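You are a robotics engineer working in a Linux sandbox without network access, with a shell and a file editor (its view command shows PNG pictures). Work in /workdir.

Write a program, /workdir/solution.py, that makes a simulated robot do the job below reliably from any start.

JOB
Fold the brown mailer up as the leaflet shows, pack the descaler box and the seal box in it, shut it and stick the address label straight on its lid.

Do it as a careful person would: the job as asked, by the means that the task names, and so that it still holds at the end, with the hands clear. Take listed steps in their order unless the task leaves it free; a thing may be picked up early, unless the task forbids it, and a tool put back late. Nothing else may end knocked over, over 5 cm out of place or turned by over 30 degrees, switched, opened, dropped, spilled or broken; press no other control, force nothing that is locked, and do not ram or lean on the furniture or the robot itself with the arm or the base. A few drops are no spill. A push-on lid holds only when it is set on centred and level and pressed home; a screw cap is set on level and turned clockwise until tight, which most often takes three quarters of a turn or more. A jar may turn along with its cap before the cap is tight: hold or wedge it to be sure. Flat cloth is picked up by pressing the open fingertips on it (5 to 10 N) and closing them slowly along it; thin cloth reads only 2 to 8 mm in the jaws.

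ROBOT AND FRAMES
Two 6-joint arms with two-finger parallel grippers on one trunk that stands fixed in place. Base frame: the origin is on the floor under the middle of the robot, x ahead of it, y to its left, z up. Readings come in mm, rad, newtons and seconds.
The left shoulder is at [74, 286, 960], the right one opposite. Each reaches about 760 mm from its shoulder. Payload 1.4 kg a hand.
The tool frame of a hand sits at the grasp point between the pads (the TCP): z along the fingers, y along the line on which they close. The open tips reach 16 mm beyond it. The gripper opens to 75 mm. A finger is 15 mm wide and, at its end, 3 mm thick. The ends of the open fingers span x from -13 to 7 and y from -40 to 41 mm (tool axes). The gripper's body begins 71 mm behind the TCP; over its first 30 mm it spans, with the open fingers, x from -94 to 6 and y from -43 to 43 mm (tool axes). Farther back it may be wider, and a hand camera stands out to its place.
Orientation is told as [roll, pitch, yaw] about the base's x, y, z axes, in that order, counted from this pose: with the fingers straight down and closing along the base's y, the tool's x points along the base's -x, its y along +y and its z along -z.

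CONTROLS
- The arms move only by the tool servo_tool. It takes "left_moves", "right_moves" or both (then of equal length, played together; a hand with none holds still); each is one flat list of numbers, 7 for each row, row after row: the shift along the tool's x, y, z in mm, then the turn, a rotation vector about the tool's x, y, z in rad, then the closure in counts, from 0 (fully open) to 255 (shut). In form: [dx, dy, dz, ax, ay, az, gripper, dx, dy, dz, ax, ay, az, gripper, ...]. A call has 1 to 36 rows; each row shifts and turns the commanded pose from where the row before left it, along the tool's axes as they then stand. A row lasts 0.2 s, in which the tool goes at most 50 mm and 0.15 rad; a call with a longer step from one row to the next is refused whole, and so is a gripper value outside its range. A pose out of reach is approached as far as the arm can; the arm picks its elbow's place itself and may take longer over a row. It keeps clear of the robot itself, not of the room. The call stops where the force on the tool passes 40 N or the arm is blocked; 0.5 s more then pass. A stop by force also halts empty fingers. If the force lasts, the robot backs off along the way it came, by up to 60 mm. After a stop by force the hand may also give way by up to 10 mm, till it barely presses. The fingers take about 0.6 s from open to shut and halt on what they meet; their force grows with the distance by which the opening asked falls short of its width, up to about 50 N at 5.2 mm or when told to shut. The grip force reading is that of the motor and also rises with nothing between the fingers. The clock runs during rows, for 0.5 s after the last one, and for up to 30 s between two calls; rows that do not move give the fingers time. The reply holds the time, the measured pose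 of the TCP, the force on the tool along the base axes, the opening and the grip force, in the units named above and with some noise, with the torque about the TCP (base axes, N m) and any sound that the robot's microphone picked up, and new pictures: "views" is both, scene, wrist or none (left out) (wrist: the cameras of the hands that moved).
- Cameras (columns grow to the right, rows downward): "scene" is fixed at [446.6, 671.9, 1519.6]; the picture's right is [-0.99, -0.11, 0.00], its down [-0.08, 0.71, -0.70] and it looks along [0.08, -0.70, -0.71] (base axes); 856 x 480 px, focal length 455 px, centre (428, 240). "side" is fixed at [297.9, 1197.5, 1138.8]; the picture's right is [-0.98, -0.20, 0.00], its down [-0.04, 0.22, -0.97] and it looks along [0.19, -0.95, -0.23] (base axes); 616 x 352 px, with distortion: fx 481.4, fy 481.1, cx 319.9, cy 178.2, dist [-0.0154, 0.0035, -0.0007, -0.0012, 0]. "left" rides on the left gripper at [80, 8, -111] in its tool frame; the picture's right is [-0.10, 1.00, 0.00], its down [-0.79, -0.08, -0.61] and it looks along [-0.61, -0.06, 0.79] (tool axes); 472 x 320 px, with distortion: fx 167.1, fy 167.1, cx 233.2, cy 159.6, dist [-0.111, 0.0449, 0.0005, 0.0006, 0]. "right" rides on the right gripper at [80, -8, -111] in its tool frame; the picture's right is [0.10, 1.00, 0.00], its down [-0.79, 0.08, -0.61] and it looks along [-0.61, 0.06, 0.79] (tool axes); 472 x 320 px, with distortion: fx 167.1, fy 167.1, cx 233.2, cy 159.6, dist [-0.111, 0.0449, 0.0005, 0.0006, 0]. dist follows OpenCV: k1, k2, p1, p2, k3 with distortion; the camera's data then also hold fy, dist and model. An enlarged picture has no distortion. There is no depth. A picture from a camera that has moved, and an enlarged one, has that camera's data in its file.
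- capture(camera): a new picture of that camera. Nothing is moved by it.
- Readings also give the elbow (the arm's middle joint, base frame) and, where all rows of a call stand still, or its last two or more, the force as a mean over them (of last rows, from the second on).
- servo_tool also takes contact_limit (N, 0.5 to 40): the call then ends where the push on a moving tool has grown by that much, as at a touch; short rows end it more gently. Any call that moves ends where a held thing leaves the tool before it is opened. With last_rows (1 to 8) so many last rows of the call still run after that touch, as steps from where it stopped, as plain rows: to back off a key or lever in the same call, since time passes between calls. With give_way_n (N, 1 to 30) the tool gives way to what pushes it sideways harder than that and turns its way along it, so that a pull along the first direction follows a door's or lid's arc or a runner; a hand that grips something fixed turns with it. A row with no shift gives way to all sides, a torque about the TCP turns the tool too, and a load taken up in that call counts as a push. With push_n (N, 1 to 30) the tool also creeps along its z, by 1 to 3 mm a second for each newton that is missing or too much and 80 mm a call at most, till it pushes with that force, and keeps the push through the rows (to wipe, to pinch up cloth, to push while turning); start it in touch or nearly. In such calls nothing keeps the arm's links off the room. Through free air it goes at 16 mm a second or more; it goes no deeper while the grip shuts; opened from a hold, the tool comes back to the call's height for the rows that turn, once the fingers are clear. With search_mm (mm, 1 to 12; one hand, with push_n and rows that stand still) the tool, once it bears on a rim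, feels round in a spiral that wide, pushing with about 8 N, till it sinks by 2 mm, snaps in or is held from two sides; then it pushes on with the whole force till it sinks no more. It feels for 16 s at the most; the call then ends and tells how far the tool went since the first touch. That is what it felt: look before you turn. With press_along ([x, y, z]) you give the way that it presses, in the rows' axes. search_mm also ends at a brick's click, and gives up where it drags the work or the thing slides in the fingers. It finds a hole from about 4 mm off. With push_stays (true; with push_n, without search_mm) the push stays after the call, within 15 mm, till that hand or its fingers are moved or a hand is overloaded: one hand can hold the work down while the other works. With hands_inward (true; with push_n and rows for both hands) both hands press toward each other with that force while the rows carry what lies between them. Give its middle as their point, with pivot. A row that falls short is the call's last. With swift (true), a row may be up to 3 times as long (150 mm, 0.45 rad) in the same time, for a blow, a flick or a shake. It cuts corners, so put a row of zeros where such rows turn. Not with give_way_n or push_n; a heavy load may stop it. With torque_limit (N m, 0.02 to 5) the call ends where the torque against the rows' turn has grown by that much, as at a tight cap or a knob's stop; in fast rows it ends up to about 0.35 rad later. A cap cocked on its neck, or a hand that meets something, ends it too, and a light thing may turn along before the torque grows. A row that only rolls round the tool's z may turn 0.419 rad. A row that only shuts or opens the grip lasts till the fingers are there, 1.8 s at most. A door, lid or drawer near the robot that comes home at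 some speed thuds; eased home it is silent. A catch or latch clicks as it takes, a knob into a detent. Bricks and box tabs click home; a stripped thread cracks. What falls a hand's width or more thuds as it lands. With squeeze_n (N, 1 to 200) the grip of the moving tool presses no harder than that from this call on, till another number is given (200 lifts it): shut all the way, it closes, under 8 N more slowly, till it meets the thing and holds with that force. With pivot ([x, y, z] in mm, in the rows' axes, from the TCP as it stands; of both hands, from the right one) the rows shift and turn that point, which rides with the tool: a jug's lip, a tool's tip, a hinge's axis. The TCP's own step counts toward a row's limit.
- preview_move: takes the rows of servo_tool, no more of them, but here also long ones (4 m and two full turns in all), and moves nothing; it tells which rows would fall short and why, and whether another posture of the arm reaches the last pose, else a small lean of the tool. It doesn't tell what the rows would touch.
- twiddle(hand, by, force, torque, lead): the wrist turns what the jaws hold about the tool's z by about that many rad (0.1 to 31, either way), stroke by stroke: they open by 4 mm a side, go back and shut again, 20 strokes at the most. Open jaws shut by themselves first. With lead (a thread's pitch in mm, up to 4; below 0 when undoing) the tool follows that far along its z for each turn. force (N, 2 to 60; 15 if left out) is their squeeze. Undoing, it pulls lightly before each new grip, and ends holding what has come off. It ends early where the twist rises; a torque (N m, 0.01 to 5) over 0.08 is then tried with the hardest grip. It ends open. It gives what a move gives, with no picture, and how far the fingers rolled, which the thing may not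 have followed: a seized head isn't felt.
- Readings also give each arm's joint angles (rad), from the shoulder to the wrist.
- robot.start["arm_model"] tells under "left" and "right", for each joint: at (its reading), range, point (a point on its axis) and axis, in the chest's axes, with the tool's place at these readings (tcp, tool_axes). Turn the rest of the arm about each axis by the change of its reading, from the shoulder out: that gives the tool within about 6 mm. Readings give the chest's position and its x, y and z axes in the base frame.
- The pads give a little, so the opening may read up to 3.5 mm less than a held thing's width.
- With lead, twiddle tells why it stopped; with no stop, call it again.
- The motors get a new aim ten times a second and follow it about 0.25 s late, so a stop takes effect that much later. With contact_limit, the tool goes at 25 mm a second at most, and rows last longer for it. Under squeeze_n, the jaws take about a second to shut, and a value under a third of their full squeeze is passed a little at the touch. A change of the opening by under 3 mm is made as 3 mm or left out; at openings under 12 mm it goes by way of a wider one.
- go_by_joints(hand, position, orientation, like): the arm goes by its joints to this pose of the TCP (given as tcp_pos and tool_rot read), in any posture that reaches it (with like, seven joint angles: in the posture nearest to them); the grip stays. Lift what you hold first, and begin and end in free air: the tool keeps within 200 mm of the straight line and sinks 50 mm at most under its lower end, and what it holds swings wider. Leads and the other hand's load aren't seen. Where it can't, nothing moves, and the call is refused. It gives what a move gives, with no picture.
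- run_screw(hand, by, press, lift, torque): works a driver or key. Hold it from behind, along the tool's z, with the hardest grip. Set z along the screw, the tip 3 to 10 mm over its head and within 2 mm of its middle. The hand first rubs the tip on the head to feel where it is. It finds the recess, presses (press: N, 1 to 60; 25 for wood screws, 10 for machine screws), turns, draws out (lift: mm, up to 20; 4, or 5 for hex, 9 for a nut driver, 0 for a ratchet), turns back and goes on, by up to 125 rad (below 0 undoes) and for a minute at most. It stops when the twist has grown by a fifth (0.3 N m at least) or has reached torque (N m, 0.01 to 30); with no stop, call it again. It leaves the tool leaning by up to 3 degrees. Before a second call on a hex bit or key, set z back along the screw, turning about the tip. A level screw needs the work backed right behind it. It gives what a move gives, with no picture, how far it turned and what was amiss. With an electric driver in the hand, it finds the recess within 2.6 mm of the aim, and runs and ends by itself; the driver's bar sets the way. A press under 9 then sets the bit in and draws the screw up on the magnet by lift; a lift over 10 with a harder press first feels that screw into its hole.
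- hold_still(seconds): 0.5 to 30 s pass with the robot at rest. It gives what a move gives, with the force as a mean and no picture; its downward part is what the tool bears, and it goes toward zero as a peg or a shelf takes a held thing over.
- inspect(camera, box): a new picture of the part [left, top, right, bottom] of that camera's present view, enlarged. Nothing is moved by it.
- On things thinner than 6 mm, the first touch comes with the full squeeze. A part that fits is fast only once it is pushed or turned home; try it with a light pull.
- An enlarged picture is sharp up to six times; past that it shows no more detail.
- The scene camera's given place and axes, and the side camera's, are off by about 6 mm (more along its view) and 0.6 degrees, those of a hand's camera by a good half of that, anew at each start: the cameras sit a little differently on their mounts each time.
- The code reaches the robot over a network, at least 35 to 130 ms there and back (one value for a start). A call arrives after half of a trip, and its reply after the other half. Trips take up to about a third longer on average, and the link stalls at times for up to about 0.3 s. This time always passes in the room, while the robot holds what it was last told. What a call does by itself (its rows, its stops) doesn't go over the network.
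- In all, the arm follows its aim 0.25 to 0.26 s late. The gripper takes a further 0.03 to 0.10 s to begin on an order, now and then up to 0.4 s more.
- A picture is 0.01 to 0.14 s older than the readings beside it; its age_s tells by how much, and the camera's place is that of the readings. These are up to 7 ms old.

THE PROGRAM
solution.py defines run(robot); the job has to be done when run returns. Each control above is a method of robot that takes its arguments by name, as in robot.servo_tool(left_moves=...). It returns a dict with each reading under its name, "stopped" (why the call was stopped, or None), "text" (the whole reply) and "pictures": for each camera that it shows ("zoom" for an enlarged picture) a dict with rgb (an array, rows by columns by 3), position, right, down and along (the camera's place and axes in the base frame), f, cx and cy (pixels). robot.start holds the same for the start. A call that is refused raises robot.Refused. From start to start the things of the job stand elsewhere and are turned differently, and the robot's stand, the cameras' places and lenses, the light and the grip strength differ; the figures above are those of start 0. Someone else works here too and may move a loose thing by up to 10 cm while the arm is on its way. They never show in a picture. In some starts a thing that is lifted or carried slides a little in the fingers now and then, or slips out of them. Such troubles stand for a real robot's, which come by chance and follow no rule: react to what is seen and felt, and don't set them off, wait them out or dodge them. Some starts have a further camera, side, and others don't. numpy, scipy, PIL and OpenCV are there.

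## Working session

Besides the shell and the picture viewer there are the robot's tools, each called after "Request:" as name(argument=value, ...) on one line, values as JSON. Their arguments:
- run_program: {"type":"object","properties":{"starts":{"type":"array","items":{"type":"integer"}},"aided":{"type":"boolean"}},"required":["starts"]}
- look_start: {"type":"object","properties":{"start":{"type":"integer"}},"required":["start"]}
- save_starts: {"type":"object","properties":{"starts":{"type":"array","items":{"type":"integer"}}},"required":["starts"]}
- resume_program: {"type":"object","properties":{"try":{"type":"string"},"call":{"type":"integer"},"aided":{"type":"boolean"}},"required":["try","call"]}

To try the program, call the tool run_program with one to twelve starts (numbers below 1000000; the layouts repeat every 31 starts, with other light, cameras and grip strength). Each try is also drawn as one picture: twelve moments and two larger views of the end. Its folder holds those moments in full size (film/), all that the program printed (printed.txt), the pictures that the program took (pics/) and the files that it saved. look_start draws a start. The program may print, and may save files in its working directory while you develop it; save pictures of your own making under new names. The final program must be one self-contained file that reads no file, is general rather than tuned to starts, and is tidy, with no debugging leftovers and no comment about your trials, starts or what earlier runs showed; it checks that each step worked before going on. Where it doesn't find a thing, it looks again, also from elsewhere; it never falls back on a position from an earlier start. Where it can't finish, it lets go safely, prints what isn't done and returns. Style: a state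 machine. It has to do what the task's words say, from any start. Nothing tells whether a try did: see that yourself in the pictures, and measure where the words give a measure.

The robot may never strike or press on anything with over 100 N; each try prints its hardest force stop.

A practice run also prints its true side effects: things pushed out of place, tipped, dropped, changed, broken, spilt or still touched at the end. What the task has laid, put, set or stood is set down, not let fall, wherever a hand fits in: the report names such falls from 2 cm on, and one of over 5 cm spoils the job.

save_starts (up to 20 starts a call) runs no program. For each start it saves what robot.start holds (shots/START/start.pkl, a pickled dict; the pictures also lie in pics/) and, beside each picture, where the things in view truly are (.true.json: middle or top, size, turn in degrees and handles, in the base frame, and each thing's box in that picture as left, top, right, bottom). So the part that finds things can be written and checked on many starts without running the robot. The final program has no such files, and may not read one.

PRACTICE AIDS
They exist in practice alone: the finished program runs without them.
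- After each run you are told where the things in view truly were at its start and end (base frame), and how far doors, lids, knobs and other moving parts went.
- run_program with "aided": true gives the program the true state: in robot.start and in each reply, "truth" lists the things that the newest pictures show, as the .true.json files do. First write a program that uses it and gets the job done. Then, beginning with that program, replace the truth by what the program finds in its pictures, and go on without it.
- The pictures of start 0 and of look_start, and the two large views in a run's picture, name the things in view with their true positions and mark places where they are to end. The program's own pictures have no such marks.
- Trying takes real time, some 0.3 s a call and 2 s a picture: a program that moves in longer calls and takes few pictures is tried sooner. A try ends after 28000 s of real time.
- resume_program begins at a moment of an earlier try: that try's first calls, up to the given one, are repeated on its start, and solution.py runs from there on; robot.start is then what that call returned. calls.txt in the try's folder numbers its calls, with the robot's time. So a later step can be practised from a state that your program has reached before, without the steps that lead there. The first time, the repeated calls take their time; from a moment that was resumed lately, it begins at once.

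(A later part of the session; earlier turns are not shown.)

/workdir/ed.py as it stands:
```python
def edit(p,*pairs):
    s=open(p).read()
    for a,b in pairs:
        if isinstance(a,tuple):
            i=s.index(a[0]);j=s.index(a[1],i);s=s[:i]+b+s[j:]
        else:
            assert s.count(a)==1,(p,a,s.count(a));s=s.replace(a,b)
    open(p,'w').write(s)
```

```bash
cd /workdir; sed -n 250,385p src/folding.py
```

```text
    def hold_front(self, across, skew):
        """The left hand takes the front wall, unless it holds the mailer already, and sets that wall upright."""
        if self.held and self.held[0] == "left":
            return
        mailer, spot = self.mailer, vec(across, -HALF_DEPTH, 0)
        grip = mailer.gripping("front", (across, -103), skew * U, 36)
        self.take_over("left", grip, -50 * mailer.poses()["front"][0][:, 1], 1.2, spot)
        turn = about(mailer.place.axes[:, 0], mailer.angles["front"] - 90)
        self.hands.move(speed=60, left=grip.turned(mailer.point("front", *spot[:2]), turn, gap=0))
        mailer.angles["front"] = 90
        self.note_hold("left", spot)

    def hold_side(self, side):
        """A hand takes the rolled wall on its side, unless it holds the mailer already."""
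        if not (self.held and self.held[0] == side):
            place, spot = self.mailer.place, SIGN[side] * 95 * U
            self.take_over(side, Goal(place(spot + vec(0, -10, 25)), place.axes @ leaning(0, 36, -V), 34), 55 * Z, 6, spot)

    def carry(self, target, press=HOLD_DOWN, helped=False, within=20.0):
        """The hand that holds the mailer sets it in a place, unless it lies there, and presses it on the table; the other may go along."""
        hands, place, side = self.hands, self.mailer.place, self.held[0]
        goals = {side: hands[side].goal.but(force=(0, 0, 0))}
        if helped:
            goals[OTHER[side]] = hands[OTHER[side]].goal
        shift, turn = target.origin - place.origin, target.yaw - place.yaw
        if self.lies_at(target, within) and abs(turn) < within / 4:
            return hands.move(speed=60, **{side: goals[side].but(force=-press * Z)})
        places = [place.moved(*shift[:2] * t, turn * t).raised(5) for t in np.linspace(0, 1, 2 + int(abs(turn) / 15))]
        self.mailer.place = target
        hands.move(speed=100, turn=30, **{hand: [goal.carried(place, there) for there in places] for hand, goal in goals.items()})
        hands.settle(side, within=1.5)
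        goals[side] = goals[side].but(force=-press * Z)
        hands.move(speed=40, **{hand: goal.carried(place, target) for hand, goal in goals.items()})
        self.show("set down", side)

    def fold_ears(self, side):
        self.look({"back": 5, "lid": 5, f"{side} back ear": 8, f"{side} front ear": 8})
        self.fold_ear(side, "back")
        self.fold_ear(side, "front")

    def ears_are_in(self, side):
        """An ear that still stands out shows against the table; one that is in hardly shows at all."""
        ears = dict.fromkeys((f"{side} back ear", f"{side} front ear"), 45)
        self.look({"back": 8, "lid": 4, **ears})
        if min(map(self.mailer.angles.get, ears)) < EAR_IS_IN:
            self.look_closer(side, self.mailer.place(SIGN[side] * 120, 0, 30), ears)
        folded = [ear for ear in ears if self.mailer.angles[ear] > EAR_IS_IN]
        self.mailer.angles.update(dict.fromkeys(folded, 83))
        return len(folded) == 2

    def fold_ear(self, side, wall, most=150):
        """Sweeps an ear round with the closed fingertips, so far that it springs back to about square."""
        hands, s, ear = self.hands, SIGN[side], f"{side} {wall} ear"
        start, (u, v), leans = EAR_STROKES[wall]

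        def pushing(angle, off=0.0):
            along_u, along_v, facing = (np.interp(angle, EAR_KNOTS, values) for values in zip(*leans))
            axes = self.mailer.place.axes @ leaning(s * along_u, along_v, vec(*polar(facing), 0) * [s, 1, 1])
            return self.pushing(ear, (s * u, v - (angle - 60) / 20 * (wall == "back")), axes, angle, off=off)

        self.follow()
        ready = pushing(start, 14)
        beside = ready.shifted(self.mailer.place.axes @ vec(s * 12, 10, 4) * (wall == "back"))
        self.swing(side, ready.shifted(-70 * ready.axes[:, 2] + 15 * Z))
        hands.move(speed=100, **{side: beside.shifted(-35 * ready.axes[:, 2])})
        hands.settle(side, within=2)
        hands.move(speed=100, **{side: [beside, ready]})
        self.show("ready", side)
        for angles in np.array_split(np.linspace(start, most, 14), 5):
            self.follow()
            hands.move(speed=70, **{side: [pushing(angle) for angle in angles]})
            hands[side].correct(gain=0.5)
            self.show(f"ear {angles[-1]:.0f}", side)
        hands.settle(side, within=1.5, tries=2)
        self.show("most", side)
        hands.move(speed=80, **{side: [pushing(angle, 2) for angle in (most - 15, 105, 85)]})
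        self.lift_off(side, -70 * hands[side].goal.axes[:, 2])
        self.mailer.angles[ear] = 0.54 * most

    def raise_side(self, side, target=None):
        """Scoops up a side's inner wall, grips it, and draws the outer wall up by it while the mailer slides to the target."""
        hands, holder, s = self.hands, OTHER[side], SIGN[side]
        self.follow()
        down, place, skew, inner = hands[holder].goal, self.mailer.place, 0.65 * V, f"{side} inner"

        def folded(outer, rolled):
            return self.mailer.folded({f"{side} outer": outer, f"{side} rim": rolled / 2, inner: rolled / 2})

        outward, axes = s * place.axes[:, 0], folded(8, 54).gripping(inner, (0, 0), skew).axes

        def on_edge(angle, gap, off=0.0):
            along, up = polar(angle)
            force = min(1.6, angle / 15) * (along * Z - up * outward) - 1.5 * along * (along * outward + up * Z)
            return Goal(place(s * (164 + (66 + off) * along), -8, 14 - 4 * up + 66 * up), axes, gap,
                        vec(0, np.sign(axes[:, 1] @ outward) * gap / 2, 6), 0 * Z if off else force)

        self.swing(side, on_edge(0, 60, 14).shifted(60 * Z))
        rolled = self.mailer.angles[f"{holder} outer"] > 45
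        lifted = place.raised(8, vec(-s * (HALF_WIDTH if rolled else SIDE_EDGE), 0, 0), about(V, -(2.2 if rolled else 1.5) * s))
        hands.move(speed=80, **{side: on_edge(0, 60, 14), holder: down.carried(place, lifted, force=Z)})
        hands.settle(side, within=2)
        self.show("beside", side, holder)
        hands.move(speed=40, **{side: on_edge(0, 60, -5)})
        hands[side].correct([Z], gain=0.5)
        hands.move(speed=40, **{side: [on_edge(4, 60, -5), on_edge(14, 60)]})
        self.show("on edge", side, holder)
        hands.move(speed=60, **{side: on_edge(30, 60), holder: down})
        for angle, gap in ((30, 60), (45, 50), (60, 40), (68, 30)):
            hands.track(side, [on_edge(angle, gap)])
            self.show(f"scooped {angle}", side, holder)

        def pulling(outer, rolled, gap=0.0, force=0.0):
            state = folded(outer, rolled)
            return state.gripping(inner, (214 * s, -8), skew, gap).but(force=force * state.poses()[f"{side} outer"][0][:, 2])

        self.follow()
        hands.track(side, [pulling(5, 57, 26)])
        hands.settle(side, within=2)
        self.show("round", side)
        self.close_on(side, pulling(5, 57))
        self.show("gripped", side)
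        hands[side].trim = np.zeros(6)
        hands.move(speed=60, **{side: [pulling(20, 48, force=1.5), pulling(35, 38, force=2)]})
        self.show("pulled", side, holder)
        if target:
            self.carry(target, helped=True)
            self.show("carried", side, holder)
        for outer, rolled in ((55, 25), (75, 12), (88, 2), (96, -4)):
            self.follow()
            hands.move(speed=60, **{side: pulling(outer, rolled, force=1.5 + outer / 60)})
            turn = folded(outer, rolled).poses()[f"{side} outer"][0]
            hands[side].correct([turn[:, 0], turn[:, 1]], gain=0.6)
            self.show(f"outer {outer}", side, holder)
            if np.linalg.norm(hands[side].miss()[:3]) > 45:
                break
        hands[side].trim = np.zeros(6)
```

```bash
cd /workdir; cat src/skills.py; cat src/dev.py; cat driver.py
```

```text
from seeing import *

# ---------------------------------------------------------------- what both hands know how to do

CREASE_MOMENT = 0.9  # N mm for each mm of a crease's length
LEAFLET_FOOT = vec(660, -10)  # the leaflet's easel takes up the table beyond this corner
U, V = X, Y
OTHER = {"left": "right", "right": "left"}
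DETOURS = sorted((vec(aside, -lift, fold, lift - fold, 0, 0) for aside in (0, 0.3, 0.6) for lift in (0, 0.15, 0.3, 0.5, 0.75)
                  for fold in (0, 0.35, -0.3)), key=np.linalg.norm)


def leaning(along_u, along_v, flat_side):
    """Axes of a hand whose fingers point down and by so many degrees along u and v."""
    return tool_axes(vec(np.tan(np.radians(along_u)), np.tan(np.radians(along_v)), -1), flat_side)


def touching(point, axes, direction, gap=0.0, force=0.0, finger=None):
    """The goal in which the foremost part of the fingertips, or of the one on that side, meets a point and pushes."""
    sides = (-1, 1) if finger is None else (np.sign(axes[:, 1] @ finger),)
    corners = np.array([(x, s * (gap / 2 + y), TIP[2]) for x in (-7, 7) for s in sides for y in (0, 3)])
    lead = corners @ axes.T @ direction
    weights = np.exp(lead - lead.max())
    return Goal(point, axes, gap, weights @ corners / weights.sum(), force * direction)


class Skills:
    def __init__(self, robot):
        self.hands = Hands(robot)
        self.eyes = Eyes(self.hands)
        self.mailer, self.held, self.at_work, self.fixtures, self.calibrated = None, None, (), [], False
        self.parking = {side: min((vec(-SIGN[side] * heading, 0.0, 1.65, 1.35, np.pi / 2, 0) for heading in (0.8, 1.2, 1.6, 2.0)),
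                                  key=lambda joints: self.eyes.share_hidden(arm_spheres(side, joints, OPEN))) for side in SIGN}

    def clearance(self, side, joints, gap, things):
        """The least distance of an arm from the robot, the table, the things on the board and the spheres given."""
        spheres = self.hands[side].spheres(joints, gap)
        beside_board = np.hypot(np.maximum(spheres[:, 1] - 30, 0), np.maximum(spheres[:, 2] - TABLE - 90, 0))
        return min(gap_to_trunk(spheres), gap_between(spheres, things),
                   (np.minimum(spheres[:, 2] - TABLE, beside_board) - spheres[:, 3]).min())

    def in_the_way(self, side):
        return np.vstack([self.hands[OTHER[side]].spheres()] + ([self.mailer.spheres()] if self.mailer else []))

    def room(self, side, goals, blocks=(), things=None, slack=0.0):
        """The least room of an arm in any of the goals: to the robot, table, blocks and spheres,
        and, with some slack if given, to its own limits, at 100 mm a radian."""
        arm, least = self.hands[side], np.inf
        for goal in goals:
            joints = arm.joints_for(goal)
            miss = np.linalg.norm(arm.goal_at(joints).position - goal.position)
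            least = min(least, 100 * min(joint_room(joints) - 0.06, np.sin(joints[4]) - 0.15) - miss + slack)
            if least < -12:
                break
            spheres = arm.spheres(joints, goal.gap)
            thick = spheres[spheres[:, 3] > 11]
            before_leaflet = np.maximum(LEAFLET_FOOT[0] + (thick[:, 2] - TABLE) / 2 - thick[:, 0], LEAFLET_FOOT[1] - thick[:, 1])
            least = min(least, gap_to_trunk(spheres) - 10, (np.minimum(thick[:, 2] - TABLE, before_leaflet) - thick[:, 3]).min(),
                        np.inf if things is None else gap_between(spheres, things) - 10,
                        *(block.gaps(thick).min() for block in blocks))
        return least

    def lookout(self, side, target, distance, unlike=None, facing=Z):
        """Takes a hand to where its camera sees a point past the other arm, best from above or from where it faces,
        if told so from another side than before, and gives that view; where it cannot get, the scene camera has to do."""
        ray, things, choices = about(Y, -12) @ Z, self.in_the_way(side), []
        other = self.hands[OTHER[side]]
        other = arm_spheres(other.side, other.joints, other.gap)
        for slant, bearing in [(0, 0)] + [(slant, bearing) for slant in (15, 30, 45) for bearing in range(0, 360, 45)]:
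            tilt = about(vec(*polar(bearing), 0), slant)
            sight = np.linspace((*target, 40), (*target + distance * tilt[:, 2], 0), 12)
            novelty = 0 if unlike is None else min(30, angle_between(tilt[:, 2], unlike - target))
            worth = novelty / 2 - angle_between(tilt[:, 2], facing) / 3 + min(0, gap_between(sight, other)) / 2
            for heading in range(0, 360, 30):
                axes = tilt @ tool_axes(-Z, vec(*polar(heading), 0)) @ about(Y, 12)
                goal = Goal(target - distance * axes @ ray, axes, OPEN, CAMERA_PLACE[side])
                room = self.room(side, [goal])
                if room > 5:
                    room = min(room, self.clearance(side, self.hands[side].joints_for(goal), OPEN, things) - 15)
                choices.append((min(room, 25) + worth - 100 * (room < 5), goal))
        merit, goal = max(choices, key=lambda choice: choice[0])
        if merit < -50:
            self.park(side)
            return self.eyes.scene_view(target, distance)
        self.swing(side, goal.held_at(TIP))
        self.hands.wait()
        return self.eyes.hand_view(side)

    def route(self, side, start, end, gap):
        """The joint angles on the least detour that keeps an arm clear between two postures, after the room that it has to spare."""
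        travel = np.linalg.norm(np.diff([arm_points(side, q)[0] for q in np.linspace(start, end, 7)], axis=0), axis=1).sum()
        fineness = 1 + int(travel / 300)
        things, share, best = self.in_the_way(side), np.linspace(0, 1, 12 * fineness + 1), (-np.inf, None)
        first, last = (self.clearance(side, joints, gap, things) for joints in (start, end))
        wanted = np.minimum(20, np.minimum(first + 60 * share, last + 60 * (1 - share)) - 3)
        for detour in DETOURS:
            path = start + np.outer(share, end - start) + np.outer(np.sin(np.pi * share), detour * [-SIGN[side], 1, 1, 1, 1, 1])
            path[1:-1] = np.clip(path[1:-1], JOINT_LOW + 0.08, JOINT_HIGH - 0.08)
            spare, step = np.inf, fineness * (2 if abs(end - start).max() < 0.9 else 1)
            for joints, room in zip(path, wanted):
                if spare > best[0]:
                    spare = min(spare, self.clearance(side, joints, gap, things) - room)
            best = max(best, (spare, list(path[step::step])), key=lambda pair: pair[0])
            if spare >= 0:
                break
        return best

    def swing(self, side, goal):
        """Takes a hand through free air by its joints; where no way is clear, by way of its place of rest or of one above either end."""
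        arm, gap = self.hands[side], max(self.hands[side].gap, goal.gap)
        if arm.adrift:
            self.hands.anchor(side)
        start, end = arm.joints_for(arm.goal), arm.joints_for(goal)
        spare, path = self.route(side, start, end, gap)
        above = [there.shifted(rise * Z) for there in (arm.goal, goal) for rise in (90, 180)]
        for between in [self.parking[side]] + [arm.joints_for(there) for there in above if self.room(side, [there]) > 0]:
            if spare < -3:
                legs = self.route(side, start, between, gap), self.route(side, between, end, gap)
                if min(legs[0][0], legs[1][0]) > spare + 3:
                    spare, path = min(legs[0][0], legs[1][0]), legs[0][1] + legs[1][1]
        self.note(f"swing {side} spare {spare:.0f} {len(path)}" * int(spare < 0))
        arm.trim = np.zeros(6)
        self.hands.move(speed=240, turn=42, **{side: [arm.goal_at(joints, gap=goal.gap) for joints in path[:-1]] + [goal]})

    def park(self, *sides):
        for side in sides:
            if not self.parked(side):
                self.swing(side, self.hands[side].goal_at(self.parking[side], gap=0 if self.hands[side].loaded else OPEN))

    def parked(self, side):
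        return abs(self.hands[side].joints - self.parking[side]).max() < 0.2

    def look(self, doubts=(), drift=8.0, least=0.2):
        """Measures where the mailer lies, and the creases in doubt, with every camera that may see it."""
        views = [self.eyes.scene_view(self.mailer.place(0, 30, 0), 300)]
        views += [self.eyes.hand_view(side) for side in SIGN if not self.parked(side)]
        for fixture in self.fixtures:  # the board is as brown as the mailer
            views[0].hidden |= silhouette(fixture, views[0].camera, 1.0)
        mailer, share = fit_thing(views, self.mailer, dict(doubts), drift)
        self.note_look(views, mailer, share, doubts)
        if share < least:
            raise Trouble("the mailer does not look as it should")
        self.mailer = mailer
        if self.held:
            self.note_hold(*self.held[:2])

    def look_closer(self, side, target, doubts):
        self.lookout(side, target, 260)
        self.look(doubts)

    def lies_at(self, spot, within):
        return np.linalg.norm(self.mailer.place.origin - spot.origin) < within

    def note_hold(self, side, spot):
        """Notes where a spot of the floor, and the mailer's heading, lie in the hand that holds it."""
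        position, axes = self.hands[side].pose()
        self.held = side, spot, (self.mailer.place(spot) - position) @ axes, self.mailer.place.axes[:, 0] @ axes

    def follow(self):
        """Takes the mailer's place from the hand that holds it."""
        side, spot, point, heading = self.held
        position, axes = self.hands[side].pose()
        yaw = self.mailer.place.yaw + wrap(np.degrees(np.arctan2(*(axes @ heading)[1::-1])) - self.mailer.place.yaw)
        self.mailer.place = Frame(*(position + axes @ point - about(Z, yaw) @ spot)[:2], yaw)

    def pin(self, side, point, axes, force=14.0, way=None):
        """Presses the fingertips down on a point; they come from above and behind, or the way given."""
        hands, goal = self.hands, touching(point, axes, -Z, force=force)
        free = goal.but(force=(0, 0, 0))
        self.swing(side, free.shifted(90 * unit(Z - axes[:, 2]) if way is None else way))
        hands.move(speed=100, **{side: free.shifted(6 * Z)})
        hands.settle(side, within=2)
        hands.move(speed=25, **{side: goal.but(force=-1.5 * Z)})
        self.bear_down(side, goal)

    def bear_down(self, side, goal):
        """Presses with a hand that is in touch; where its arm counts as blocked by that, a little softer or harder."""
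        for share in (1, 0.85, 1.15, 0.7):
            self.hands.move(speed=80, **{side: goal.but(force=share * goal.force)})
            if self.hands[side].goal.force.any():
                break

    def drag(self, side, target):
        """Draws the mailer along with the hand that pins it."""
        arm, place = self.hands[side], self.mailer.place
        pinned = arm.goal.shifted(target - place.origin)
        self.hands.move(speed=80, **{side: [arm.goal.but(force=-6 * Z), pinned.but(force=2.6 * unit(target - place.origin) - 6 * Z)]})
        self.hands.settle(side, pressed=[Z], within=2)
        self.hands.move(**{side: pinned})
        self.mailer.place = Frame(*target[:2], place.yaw)

    def lift_off(self, side, way=None):
        """Takes the strain off an arm, sideways first, and draws the hand back."""
        arm = self.hands[side]
        free = Goal(*arm.pose(), arm.goal.gap, np.zeros(3)).held_at(arm.goal.at)
        way = 90 * unit(Z - free.axes[:, 2]) if way is None else way
        arm.trim = np.zeros(6)
        self.hands.move(speed=100, **{side: [free.but(force=Z * min(0, arm.goal.force[2]))] * 2 + [free, free.shifted(way)]})

    def let_go(self, side, gap=36, way=None):
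        """Takes the strain off an arm, opens its fingers and draws it back: the way given, or else up and away."""
        arm = self.hands[side]
        free = Goal(*arm.pose(), arm.goal.gap, np.zeros(3))
        other = self.hands[OTHER[side]].spheres()
        least = min(20, gap_between(arm.spheres(), other))

        def clear(way):
            return all(arm.reaches(goal) and gap_between(arm.spheres(arm.joints_for(goal)), other) > least - 3
                       for goal in (free.shifted(way / 3), free.shifted(way)))

        if way is None:
            ways = [78 * unit(Z - free.axes[:, 2]), -70 * free.axes[:, 2], 70 * Z, 60 * unit(SHOULDER[side] + 300 * Z - free.point)]
            way = next(filter(clear, ways), 0 * Z)
        arm.trim, arm.holding = np.zeros(6), arm.loaded
        self.hands.move(speed=80, **{side: free})
        self.hands.move(dwell=2, **{side: free.but(gap=gap)})
        self.hands.move(**{side: free.shifted(way, gap=gap)})

    def release(self):
        """The hand that holds the mailer lets it go."""
        held, self.held = self.held, None
        if held:
            self.let_go(held[0])

    def clear_hands(self):
        """Both hands let go of the mailer and go to rest; what one carries, it keeps."""
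        for side, arm in self.hands.arms.items():
            if not self.parked(side) and not (self.held and self.held[0] == side):
                self.let_go(side, 0 if arm.loaded else min(OPEN, arm.gap + 24))
        self.release()
        self.park("left", "right")

    def scoop(self, side, panel, edge, axes, degrees, push, gap=OPEN, follow=1.0, curl=0.0):
        """Lifts a panel off the table: the pad of one open finger presses against its edge and rises with it."""
        hands, place = self.hands, self.mailer.place
        _, hinge, outward, _ = PANELS[panel]
        hinge = place(*(vec(*edge) - outward[:2] * ((vec(*edge) - hinge) @ outward[:2])), CARD / 2)
        outward = place.axes @ outward
        lowest = touching(hinge, axes, -Z, gap).at
        at = vec(lowest[0], np.sign(axes[:, 1] @ outward) * gap / 2, TIP[2])
        goal = Goal(place(*edge, max(0, (axes @ (at - lowest))[2])), axes, gap, at)
        beside = goal.shifted(7 * outward)
        self.swing(side, beside.shifted(60 * unit(Z - axes[:, 2])))
        hands.move(speed=100, **{side: beside.shifted(8 * Z)})
        hands.settle(side, within=1.5)
        hands.move(speed=40, **{side: [beside.but(force=-3 * Z), goal.but(force=-3 * Z - push * outward)]})
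        self.show("on edge", side)
        lift, crease = CREASE_MOMENT * crease_length(panel) / np.linalg.norm(goal.point - hinge), np.cross(outward, Z)
        path = []
        for angle in np.linspace(0, degrees, 7)[1:]:
            turn = about(crease, angle)
            point = hinge + turn @ (goal.point - hinge) * (1 - curl * (angle / degrees) ** 2)
            force = turn @ ((1 + lift * min(1, angle / 15)) * Z - push * outward)
            path.append(goal.but(point=point, axes=about(crease, follow * angle) @ axes, force=force))
        hands.move(speed=200, turn=42, **{side: path})
        self.show("scooped", side)
        slipped, eased = np.linalg.norm(hands[side].miss()[:3]) > 20, hands[side].goal.but(force=(0, 0, 0))
        hands.move(speed=60, **{side: [eased, eased.shifted(turn @ (25 * outward + 10 * Z))]})
        if slipped:
            raise Trouble(f"the {side} finger slipped off the edge")

    def pushing(self, panel, spot, axes, angle, gap=0.0, off=0.0, finger=None):
        """The goal in which the fingertips hold a panel at an angle by a spot on its underside, or stand off from it."""
        _, hinge, outward, _ = PANELS[panel]
        turn, shift = Mailer(self.mailer.place, {**self.mailer.angles, panel: angle}).poses()[panel]
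        force = 0.0 if off else CREASE_MOMENT * crease_length(panel) / ((vec(*spot) - hinge) @ outward[:2])
        return touching(turn @ vec(*spot, -off) + shift, axes, turn[:, 2], gap, force, finger)

    def calibration_goals(self, side, count):
        """Postures, as unlike each other as can be, from which the hand's camera sees the blank."""
        arm, place, choices = self.hands[side], self.mailer.place, []
        dice = np.random.default_rng(0)
        for _ in range(100000):
            if len(choices) == 150:
                break
            point = place(dice.uniform(-170, 130), dice.uniform(-170, 200), dice.uniform(45, 130))
            tilt = rotation(vec(dice.uniform(-0.9, 0.9), dice.uniform(-0.8, 0.3), 0))
            axes = tilt @ about(Z, dice.uniform(-150, 150)) @ tool_axes(-Z, -X)
            goal = Goal(point, axes, OPEN)
            eye, look = goal.position + axes @ CAMERA_PLACE[side], axes @ CAMERA_AXES[side][:, 2]
            if look[2] > -0.55 or np.linalg.norm(eye + look * (TABLE - eye[2]) / look[2] - place(0, 50, 0)) > 150:
                continue
            joints = arm.joints_for(goal)
            spheres = arm_spheres(side, joints, OPEN)
            floor = TABLE + np.where(spheres[:, 1] < 90, 115, 35)
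            if joint_room(joints) > 0.15 and gap_to_trunk(spheres) > 30 and (spheres[:, 2] - spheres[:, 3] > floor).all():
                choices.append((joints, goal))
        weight = vec(2, 1.5, 1, 1, 1.3, 0.5)
        chosen = [min(choices, key=lambda choice: abs(choice[0][4] - np.pi / 2) + abs(choice[0][5]) - 2 * joint_room(choice[0]))]
        while len(chosen) < count:
            chosen.append(max(choices, key=lambda choice: min(np.linalg.norm((choice[0] - c[0]) * weight) for c in chosen)))
        return [chosen[0][1]] + [goal for _, goal in sorted(chosen[1:], key=lambda choice: choice[0][5])]

    def calibrate(self):
        """Measures the arms' and the cameras' errors against the flat blank."""
        hands, eyes = self.hands, self.eyes
        eyes.scene_error = np.zeros(6), eyes.scene.position
        for side in SIGN:
            hands[side].errors = np.zeros_like(hands[side].errors)
        scene = eyes.scene_view(self.mailer.place(0, 70, 0), 330)
        in_scene, _ = find_blank(scene.camera)
        place, sightings, mounts = in_scene, [], {}
        self.mailer = Mailer(place)
        for side in SIGN:
            arm, shots = hands[side], []
            goals = self.calibration_goals(side, 11)
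            for goal in goals:
                self.swing(side, goal)
                hands.wait()
                camera = eyes.picture(side)
                shots.append((camera, joints_of_picture(arm, camera)))
            self.park(side)
            brightest = shots[0][0].placed(np.zeros(3), np.eye(3))
            brightest.image = np.percentile([camera.image for camera, _ in shots], 75, axis=0)
            mounts[side] = fit_mount(side, brightest)
            if mounts[side] is None:
                raise Trouble(f"the {side} hand's fingers were not seen")
            hidden = hand_mask(in_hand(brightest, side, mounts[side]), OPEN)
            for camera, joints in shots:
                pivot = arm.pose_at(joints, arm.errors)[0]
                found = locate_camera(true_camera(arm, camera, joints, arm.errors), place, hidden, pivot)
                if found:
                    seen = found[0].placed(place.local(found[0].position), place.axes.T @ found[0].axes)
                    sightings.append((side, joints, place.local(pivot), seen, found[1]))
                    place, misses = fit_arms(hands, sightings, mounts, place)
            if sum(sighting[0] == side for sighting in sightings) < 7 or np.median(misses) > 2.5:
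                raise Trouble(f"the {side} arm could not be measured against the blank")
        pivot, (after, _) = in_scene.origin, find_blank(eyes.scene_view(in_scene(0, 70, 0), 330).camera)
        if np.linalg.norm(after.origin - pivot) > 6 or abs(after.yaw - in_scene.yaw) > 2:
            raise Trouble("the mailer was moved while the arms were measured")
        rough = np.r_[place.origin - pivot, 0, 0, np.radians(place.yaw - in_scene.yaw)]
        points, ways = blank_outline()
        moved = scene.camera.moved(rough, pivot)
        fit = fit_camera(moved, moved.warmth(), place(points), ways @ place.axes.T, place.origin,
                         vec(3, 3, 10, 0.012, 0.012, 0.005), (6, 4, 3, 2), scene.hidden | moved.dark(2))
        true, given = moved.moved(fit[0], place.origin), eyes.scene
        eyes.scene_error = np.r_[true.position - given.position, rotation_vector(true.axes @ scene.camera.axes.T)], given.position
        self.mailer, self.calibrated = Mailer(place), True
"""experiment helpers: a spying robot, checkpoints for resume, dry runs"""
import pickle,glob,os,sys,traceback,json
from job import *
np.set_printoptions(precision=1,suppress=True,linewidth=200)
SHORT={'front wall':'F','back wall':'B','right front ear':'rfe','left front ear':'lfe','right back ear':'rbe','left back ear':'lbe','right outer wall':'RO','left outer wall':'LO','right wall top':'RT','left wall top':'LT','right inner wall':'RI','left inner wall':'LI','lid':'LID','tuck flap':'TF','right lid wing':'rw','left lid wing':'lw'}
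KNOWN={'stopped','text','time_s','pictures','truth','chest position','chest axes'}
class Spy:
    def __init__(s,robot): s.robot=robot;s.start=dict(robot.start);s.start['pictures']={**pickle.load(open('/workdir/shots/12/start.pkl','rb'))['pictures'],**robot.start.get('pictures',{})};s.n=0;s.truth=robot.start.get('truth');s.Refused=robot.Refused;s.last=robot.start;s.log=[];s.known={}
    def __getattr__(s,name):
        def call(**k):
            r=getattr(s.robot,name)(**k);s.n+=1
            if r.get('truth'): s.truth=r['truth'];s.known.update(s.things())
            if 'left_tcp_pos' in r:
                s.last=r;extra={k:v for k,v in r.items() if k not in KNOWN and not k.startswith(('left_','right_')) and 'joints allow' not in k and k!='stops so far'}
                if extra: print('   #%d extra'%s.n,extra)
            s.log.append((s.n,name,s.angles(),r.get('time_s')))
            return r
        return call
    def things(s):
        t=s.truth;t=t['things'] if isinstance(t,dict) else t
        return {x['name']:x for x in t or []}
    def angles(s):
        now=s.things();th={**s.known,**now};m=th.get('brown mailer',{})
        return '%s y%d%s '%(','.join(str(int(v)) for v in m.get('centre',[])),m.get('yaw',0),' t%d'%m['tilt'] if m.get('tilt') else '')+' '.join('%s%s%d'%(SHORT.get(n[13:],n[13:]),'=' if n in now else '?',t['now']) for n,t in sorted(th.items()) if 'now' in t and abs(t['now'])>=1)
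class Stop(Exception): pass
class Dev(Job):
    dry=False
    def __init__(s,robot):
        s.spy=Spy(robot);Job.__init__(s,s.spy);s.spy.wrenches=[];take=s.hands.take
        def spying(reply):
            s.spy.wrenches+=[(s.spy.n-1,h,a.aim.copy(),a.joints.copy(),a.wrench) for h,a in s.hands.arms.items() if hasattr(a,'wrench')];return take(reply)
        s.hands.take=spying
    def show(s,tag,*sides):
        o='#%d %s'%(s.spy.n,tag);f=lambda v:','.join('%.0f'%x for x in v)
        for h in sides:
            a=s.hands[h];M=s.mailer.place.axes if s.mailer else np.eye(3);o+=' |%s e%s F%s'%(h[0],f(-a.miss()[:3]@M),f(a.push()@M))+' o%.0f'%np.linalg.norm(arm_points(h,a.aim)[0]-arm_points(h,a.joints)[0])+(' g%.1f'%a.gap if abs(a.gap-a.goal.gap)>1.5 else '')
        print(o,'|',s.spy.angles())
    def tell(s,tag=''):
        m=s.mailer;print('   seen',tag,m.place.origin[:2],'%.1f'%m.place.yaw,' '.join('%s=%.0f'%(''.join(w[0] for w in n.split()) if ' ' in n else n,a) for n,a in m.angles.items() if abs(a)>=1))
    def look(s,*a,**k):
        s.drift=k.get('drift',a[1] if len(a)>1 else 8.0)
        if not s.dry: Job.look(s,*a,**k)
    def note_look(s,views,mailer,share,sure):
        m=mailer;print('#%d   seen q%.2f'%(s.spy.n,share),m.place.origin[:2],'%.1f'%m.place.yaw,' '.join('%s=%.0f'%(''.join(w[0] for w in n.split()) if ' ' in n else n,m.angles[n]) for n in sure),'|',s.spy.angles());s.overlay(views,'v',mailer)
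        pickle.dump(([(dict(vars(v.camera),image=np.uint8(v.camera.image)),v.hidden) for v in views],s.mailer,dict(sure),s.drift,mailer,share,s.spy.angles(),getattr(s,'reached','')),open('look_%04d.pkl'%s.spy.n,'wb'))
    def note_trouble(s):
        msg='#%d TROUBLE %s %s'%(s.spy.n,sys.exc_info()[1],[l.strip().split(', line ')[-1] for l in traceback.format_exc().split('\n') if 'File' in l][1:-1]);print(msg);s.troubles_seen=getattr(s,'troubles_seen',[])+['#%d %s: %s'%(s.spy.n,getattr(s,'reached',''),str(sys.exc_info()[1])[:90])]
        s.show('trouble','left','right')
        if s.mailer: s.snap()
        if len(s.troubles_seen)>=getattr(s,'most',99): raise Stop()
    def note(s,text,thing=None,view=None):
        if not text: return
        if thing is not None:
            t={**s.spy.known,**s.spy.things()}.get(thing.name);text+=' %s %.1f'%(thing.place.origin,thing.place.yaw)
            if t: text+=' true %s %s'%(t['centre'],t['yaw'])
        print('#%d %s'%(s.spy.n,text))
        if view is not None and not s.dry: s.overlay([view],'t',thing)
    def checkpoint(s,name):
        if s.dry: return
        st={k:v for k,v in vars(s).items() if k not in('spy','hands','eyes')}
        pickle.dump((s.spy.n,st,s.hands.arms,{k:v for k,v in vars(s.eyes).items() if k not in('hands','robot')}),open('cp_%s.pkl'%name,'wb'));print('checkpoint',name,'call',s.spy.n)
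    def mark(s,name):
        s.marks=getattr(s,'marks',Counter());s.marks[name]+=1;s.show('MARK '+name+' t%.0f'%s.spy.last.get('time_s',0));s.reached=name;s.checkpoint(name+(str(s.marks[name]) if s.marks[name]>1 else ''))
        if name==getattr(s,'until',None): raise Stop()
    def restore(s,run,name):
        s.spy.n,st,s.hands.arms,ey=pickle.load(open(sorted(glob.glob('/workdir/runs/%s*/cp_%s.pkl'%(run,name)),key=len)[0],'rb'));st.pop('dry',0);[st.pop(k,0) for k in('touching','most','until','troubles_seen')];vars(s).update(st);vars(s.eyes).update(ey)
        if s.dry: return s.spy.robot.set(s.hands.arms)
        for h,a in s.hands.arms.items():
            a.read(s.spy.start)
            if np.linalg.norm(a.push()+a.wrench[:3])>7: g=a.goal;print('DESYNC',h,a.push(),a.wrench[:3]);a.resync();a.holding or s.hands.move(**{h:g})
    def snap(s,cam='scene',centre=None,half=220):
        if s.dry: return
        if cam in SIGN: return s.eyes.picture(cam)
        c=s.eyes.scene if cam=='scene' else s.cams.get(cam) or Camera(pickle.load(open('/workdir/shots/0/start.pkl','rb'))['pictures']['side'])
        P=s.mailer.place(0,0,50) if centre is None else centre;x,y=c.project(P);h=half/((P-c.position)@c.axes[:,2])*c.focal[0];H,W=c.image.shape[:2]
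        s.spy.inspect(camera=cam,box=[int(max(0,x-h*1.3)),int(max(0,y-h)),int(min(W,x+h*1.3)),int(min(H,y+h))])
    def overlay(s,views,name,thing=None):
        for i,v in enumerate(views):
            im=np.ascontiguousarray(np.uint8(v.camera.image[...,::-1]));k=2 if im.shape[1]<500 else 1;im=cv2.resize(im,None,fx=k,fy=k)
            for p in v.camera.project((thing or s.mailer).edges()[0][::2]): cv2.circle(im,tuple(int(x) for x in np.clip((p+.5)*k,-9,5000)),0,(0,0,255),-1)
            cv2.imwrite('ov_%04d_%s%d.png'%(s.spy.n,name,i),im)
def experiment(f,quiet=False):
    def run(robot):
        d=Dev(robot);d.dry=getattr(robot,'dry',False) is True
        d.cams={k:Camera(v) for k,v in robot.start.get('pictures',{}).items() if k in('scene','side')}
        out=sys.stdout
        if quiet and not d.dry: sys.stdout=open('log.txt','w')
        try: f(d)
        except Stop: pass
        except Trouble as e:
            msg='TROUBLE %s %s'%(e,[l.strip().split(', line ')[-1] for l in traceback.format_exc().split('\n') if 'File' in l][1:-1]);print(msg)
            if sys.stdout is not out: print(msg,file=out)
            d.show('trouble','left','right');d.snap()
        finally:
            sys.stdout.flush();sys.stdout=out
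            if quiet: print('reached',getattr(d,'reached',None),*getattr(d,'troubles_seen',[]),sep='\n')
            if not d.dry: pickle.dump(d.spy.log,open('log.pkl','wb'));pickle.dump(d.spy.wrenches,open('wrench.pkl','wb'))
    return run
def quietly(f): return experiment(f,True)
import sys; sys.path.insert(0,'/workdir/src')
from dev import *
@quietly
def run(d):
    d.touching=tuple(PANELS);d.most=3;d.until=None
    d.work(d.fetching)
```

```bash
cd /workdir; cat evlook.py; for r in runs/11[0-9]_start*; do grep -H -E 'seen q.* (rbe|lbe)=' $r/log.txt 2>/dev/null | grep -E 'back=[-0-9]+ lid=[-0-9]+ [rl]be' ; done | sed -E 's/runs\///; s/log.txt://' | awk '{print}' | cut -c1-200 | grep -v -E 'rbe=-[0-9]+ rfe=-?[0-9]+ \||lbe=-[0-9]+ lfe=-?[0-9]+ \|' | head -90 | sed -E 's/\[[^]]*\] *-?[0-9.]+ //; s/\| [0-9,]+ y-?[0-9]+//' | sed -E 's/ (B|F|LID|TF|RO|RT|RI|LO|LT|LI|rw|lw)[=?]-?[0-9]+//g'
```

```text
"""evlook.py TAG runs... : refits the stored looks with the present src, saves errors against the truth in /tmp/ev_TAG.pkl"""
import os;os.environ['OMP_NUM_THREADS']=os.environ['OPENBLAS_NUM_THREADS']='1'
import pickle,sys,glob,re,numpy as np,multiprocessing as mp
sys.path.insert(0,'/workdir/src')
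from dev import *
import seeing
cv2.setNumThreads(1)
KEY={'front':'F','back':'B','lid':'LID','flap':'TF','right outer':'RO','left outer':'LO','right rim':'RT','left rim':'LT','right wing':'rw','left wing':'lw','right back ear':'rbe','left back ear':'lbe','right front ear':'rfe','left front ear':'lfe','right inner':'RI','left inner':'LI'}
def load(f):
    vs,prior,doubts,drift,m,share,truth,st=pickle.load(open(f,'rb'));views=[]
    for c,h in vs:
        cam=object.__new__(Camera);vars(cam).update(c);cam.image=np.float32(cam.image);views.append(View(cam,h))
    return views,prior,doubts,drift,m,share,truth,st
def one(f):
    views,prior,doubts,drift,m,share,truth,st=load(f)
    if sys.argv[1]!='old': m,share=fit_thing(views,prior,doubts,drift)
    T={k:float(v) for k,v in re.findall(r'(\w+)[=?](-?\d+)',truth)};x,y,_,yaw=map(float,re.match(r'(-?\d+),(-?\d+),(\d+) y(-?\d+)',truth).groups())
    return f,st,share,np.r_[m.place.origin[:2]-(x,y),wrap(m.place.yaw-yaw)],{n:(m.angles[n],T.get(KEY[n],0.),prior.angles[n],s) for n,s in doubts.items()}
if __name__=='__main__':
    fs=sorted(f for r in sys.argv[2:] for f in glob.glob(f'/workdir/runs/{r}*/look_*.pkl'))
    if not fs: fs=sum(pickle.load(open('/tmp/subset.pkl','rb')),[])
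    with mp.Pool() as p: R=p.map(one,fs,4)
    pickle.dump(R,open(f'/tmp/ev_{sys.argv[1]}.pkl','wb'))
    E={};P=[]
    for f,st,q,d,a in R:
        for n,(v,t,pr,s) in a.items():
            if 'ear' not in n or s<20: E.setdefault(n.replace('left ','').replace('right ',''),[]).append(v-t)
    for n,e in E.items(): e=abs(np.array(e));print('%-10s n%4d med %.1f p90 %.1f p99 %.1f >10:%d >20:%d'%(n,len(e),np.median(e),np.percentile(e,90),np.percentile(e,99),(e>10).sum(),(e>20).sum()))
    for run in {f.split('/')[3] for f,*_ in R}:
        D=np.array([d for f,_,_,d,_ in R if f.split('/')[3]==run]);P+=list(D-np.median(D,0))
    P=np.array(P);r=np.linalg.norm(P[:,:2],axis=1);print('pos med %.1f p90 %.1f p99 %.1f >8:%d yaw p90 %.1f p99 %.1f q %.3f'%(np.median(r),*np.percentile(r,[90,99]),(r>8).sum(),*np.percentile(abs(P[:,2]),[90,99]),np.mean([x[2] for x in R])))
112_start70/#291   seen q0.77 back=81 lid=-3 rbe=88 rfe=69  lbe=-33 lfe=-1 rbe?80 rfe=82
112_start70/#423   seen q0.83 back=90 lid=-6 lbe=83 lfe=72  lbe=81 lfe=76 rbe=89 rfe=89
112_start71/#309   seen q0.69 back=84 lid=-8 rbe=82 rfe=81  lbe=-29 lfe=-1 rbe?80 rfe=82
112_start71/#439   seen q0.91 back=89 lid=-6 lbe=107 lfe=67  lbe=82 lfe=73 rbe=89 rfe=89
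112_start76/#304   seen q0.78 back=86 lid=-7 rbe=81 rfe=81  lbe=-44 lfe=-1 rbe?80 rfe=83
112_start76/#431   seen q0.94 back=91 lid=-9 lbe=85 lfe=81  lbe=85 lfe=75 rbe=89 rfe=89
112_start79/#344   seen q0.75 back=87 lid=-7 rbe=81 rfe=81  lbe=-44 lfe=-1 rbe?78 rfe=79
112_start79/#478   seen q0.83 back=93 lid=-9 lbe=74 lfe=67  lbe=82 lfe=75 rbe=89 rfe=89
115_start64/#432   seen q0.60 back=86 lid=0 rbe=81 rfe=81  lbe=-30 lfe=-1 rbe?82 rfe=81
115_start64/#571   seen q0.66 back=92 lid=2 lbe=68 lfe=78  lbe?82 lfe=75 rbe=89 rfe=89
115_start72/#384   seen q0.70 back=85 lid=1 rbe=81 rfe=81  lbe=-44 lfe=-1 rbe?82 rfe=83
115_start72/#501   seen q0.83 back=90 lid=-5 lbe=83 lfe=81  lbe=82 lfe=75 rbe=89 rfe=89
115_start80/#291   seen q0.70 back=86 lid=0 rbe=87 rfe=81  lbe=-45 lfe=-1 rbe?78 rfe=83
115_start80/#428   seen q0.75 back=97 lid=-8 lbe=5 lfe=64  lbe=80 lfe=79 rbe=89 rfe=89
115_start80/#432   seen q0.77 back=97 lid=-8 lbe=8 lfe=83  lbe=80 lfe=79 rbe=89 rfe=89
115_start80/#462   seen q0.79 back=95 lid=-6 lbe=78 lfe=159  lbe=86 lfe=83 rbe=89 rfe=89
115_start81/#280   seen q0.63 back=77 lid=11 rbe=107 rfe=81  lbe=-45 lfe=-1 rbe?79 rfe=83
115_start81/#420   seen q0.86 back=94 lid=-6 lbe=75 lfe=81  lbe=82 lfe=77 rbe=89 rfe=89
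115_start84/#343   seen q0.86 back=84 lid=1 rbe=81 rfe=81  lbe=-36 lfe=-1 rbe?82 rfe=81
115_start84/#471   seen q0.80 back=91 lid=-1 lbe=86 lfe=81  lbe?81 lfe=74 rbe=89 rfe=89
115_start85/#311   seen q0.78 back=87 lid=-5 rbe=81 rfe=81  lbe=-44 lfe=-1 rbe?81 rfe=83
115_start85/#439   seen q0.93 back=91 lid=-4 lbe=80 lfe=83  lbe=80 lfe=74 rbe=89 rfe=89
117_start86/#296   seen q0.71 back=84 lid=1 rbe=79 rfe=81  lbe=-29 lfe=-1 rbe?79 rfe=84
117_start87/#308   seen q0.66 back=86 lid=-0 rbe=81 rfe=81  lbe=-44 lfe=-1 rbe?80 rfe=83
117_start87/#435   seen q0.95 back=91 lid=-1 lbe=81 lfe=81  lbe=83 lfe=75 rbe=89 rfe=89
117_start88/#258   seen q0.72 back=89 lid=-7 rbe=81 rfe=81  lbe=-37 lfe=-1 rbe?80 rfe=82
117_start88/#394   seen q0.79 back=91 lid=-1 lbe=82 lfe=73  lbe=81 lfe=75 rbe=89 rfe=89
117_start89/#288   seen q0.64 back=83 lid=-2 rbe=81 rfe=86  lbe=-31 lfe=-1 rbe?76 rfe=83
117_start89/#426   seen q0.80 back=92 lid=-2 lbe=83 lfe=86  lbe=83 lfe=76 rbe=89 rfe=89
117_start90/#269   seen q0.79 back=88 lid=-2 rbe=127 rfe=81  lbe=-43 lfe=-1 rbe?80 rfe=80
117_start90/#395   seen q0.81 back=92 lid=-3 lbe=84 lfe=108  lbe=84 lfe=74 rbe=89 rfe=89
117_start91/#285   seen q0.78 back=83 lid=-1 rbe=81 rfe=180  lbe=-31 rbe?81 rfe=85
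117_start91/#414   seen q0.82 back=86 lid=3 lbe=89 lfe=81  lbe=83 lfe=75 rbe=89 rfe=89
118_start86/#295   seen q0.76 back=84 lid=1 rbe=82 rfe=81  lbe=-33 lfe=-1 rbe?81 rfe=83
119_start101/#302   seen q0.67 back=86 lid=-1 rbe=91 rfe=81  lbe=-44 lfe=-1 rbe?80 rfe=83
119_start101/#446   seen q0.81 back=92 lid=-3 lbe=84 lfe=72  lbe?82 lfe=82 rbe=89 rfe=89
119_start102/#289   seen q0.72 back=85 lid=-2 rbe=81 rfe=81  lbe=-45 lfe=-1 rbe?80 rfe=78
119_start102/#429   seen q0.84 back=94 lid=-7 lbe=77 lfe=72  lbe=83 lfe=75 rbe=89 rfe=89
119_start104/#294   seen q0.68 back=84 lid=-3 rbe=85 rfe=81  lbe=-35 lfe=-1 rbe?82 rfe=82
119_start104/#434   seen q0.82 back=89 lid=-1 lbe=84 lfe=78  lbe=84 lfe=76 rbe=89 rfe=89
119_start92/#280   seen q0.71 back=86 lid=-3 rbe=95 rfe=81  lbe=-45 lfe=-1 rbe?79 rfe=80
119_start92/#410   seen q0.79 back=91 lid=-4 lbe=84 lfe=76  lbe=83 lfe=83 rbe=89 rfe=89
119_start93/#315   seen q0.80 back=86 lid=-6 rbe=236 rfe=77  lbe=-44 lfe=-1 rbe?79 rfe=82
119_start93/#444   seen q0.84 back=91 lid=-3 lbe=81 lfe=56  lbe=85 lfe=75 rbe=89 rfe=89
119_start94/#284   seen q0.77 back=83 lid=1 rbe=83 rfe=81  lbe=-33 lfe=-1 rbe?81 rfe=83
119_start94/#422   seen q0.76 back=88 lid=1 lbe=86 lfe=11  lbe=83 lfe=75 rbe=89 rfe=89
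119_start94/#426   seen q0.76 back=88 lid=2 lbe=86 lfe=11  lbe=83 lfe=75 rbe=89 rfe=89
119_start94/#454   seen q0.74 back=88 lid=2 lbe=90 lfe=3  lbe=86 lfe=82 rbe=89 rfe=89
119_start94/#458   seen q0.74 back=88 lid=2 lbe=90 lfe=3  lbe=86 lfe=82 rbe=89 rfe=89
119_start94/#486   seen q0.73 back=88 lid=2 lbe=91 lfe=0  lbe?87 lfe=86 rbe=89 rfe=89
119_start94/#490   seen q0.74 back=88 lid=2 lbe=91 lfe=-2  lbe?87 lfe=86 rbe=89 rfe=89
119_start94/#519   seen q0.75 back=88 lid=2 lbe=91 lfe=3  lbe?87 lfe=88 rbe=89 rfe=89
119_start94/#523   seen q0.74 back=88 lid=2 lbe=91 lfe=2  lbe?87 lfe=88 rbe=89 rfe=89
119_start94/#556   seen q0.73 back=87 lid=2 lbe=92 lfe=86  lbe?88 lfe=89 rbe=89 rfe=89
119_start95/#275   seen q0.71 back=85 lid=-2 rbe=74 rfe=82  lbe=-44 lfe=-1 rbe?78 rfe=83
119_start95/#412   seen q0.84 back=91 lid=-4 lbe=79 lfe=77  lbe=80 lfe=82 rbe=89 rfe=89
119_start96/#255   seen q0.76 back=84 lid=-0 rbe=85 rfe=81  lbe=-35 lfe=-1 rbe?79 rfe=83
119_start96/#395   seen q0.73 back=92 lid=-1 lbe=83 lfe=79  lbe=82 lfe=80 rbe=89 rfe=89
119_start98/#296   seen q0.83 back=83 lid=-2 rbe=85 rfe=81  lbe=-36 lfe=-1 rbe?81 rfe=81
119_start98/#424   seen q0.85 back=92 lid=-5 lbe=82 lfe=82  lbe=83 lfe=82 rbe=89 rfe=89
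119_start99/#302   seen q0.79 back=86 lid=-2 rbe=82 rfe=81  lbe=-44 lfe=-1 rbe?81 rfe=82
119_start99/#432   seen q0.88 back=90 lid=-3 lbe=85 lfe=85  lbe=84 lfe=75 rbe=89 rfe=89
```

```bash
cd /workdir; cat > /tmp/e.py <<'E'
from ed import edit
edit('src/folding.py',('f"{side} front ear"), 45)','f"{side} front ear"), 70)'))
E
PYTHONPATH=. python3 /tmp/e.py; cp driver.py solution.py; time python3 mock.py 7 2>&1 | grep -E 'TROUBLE|Trouble|Error|Traceback|reached|Not done|MARK checking' | cut -c1-200
```

```text
real	1m3.302s
user	1m3.240s
sys	0m0.137s
```

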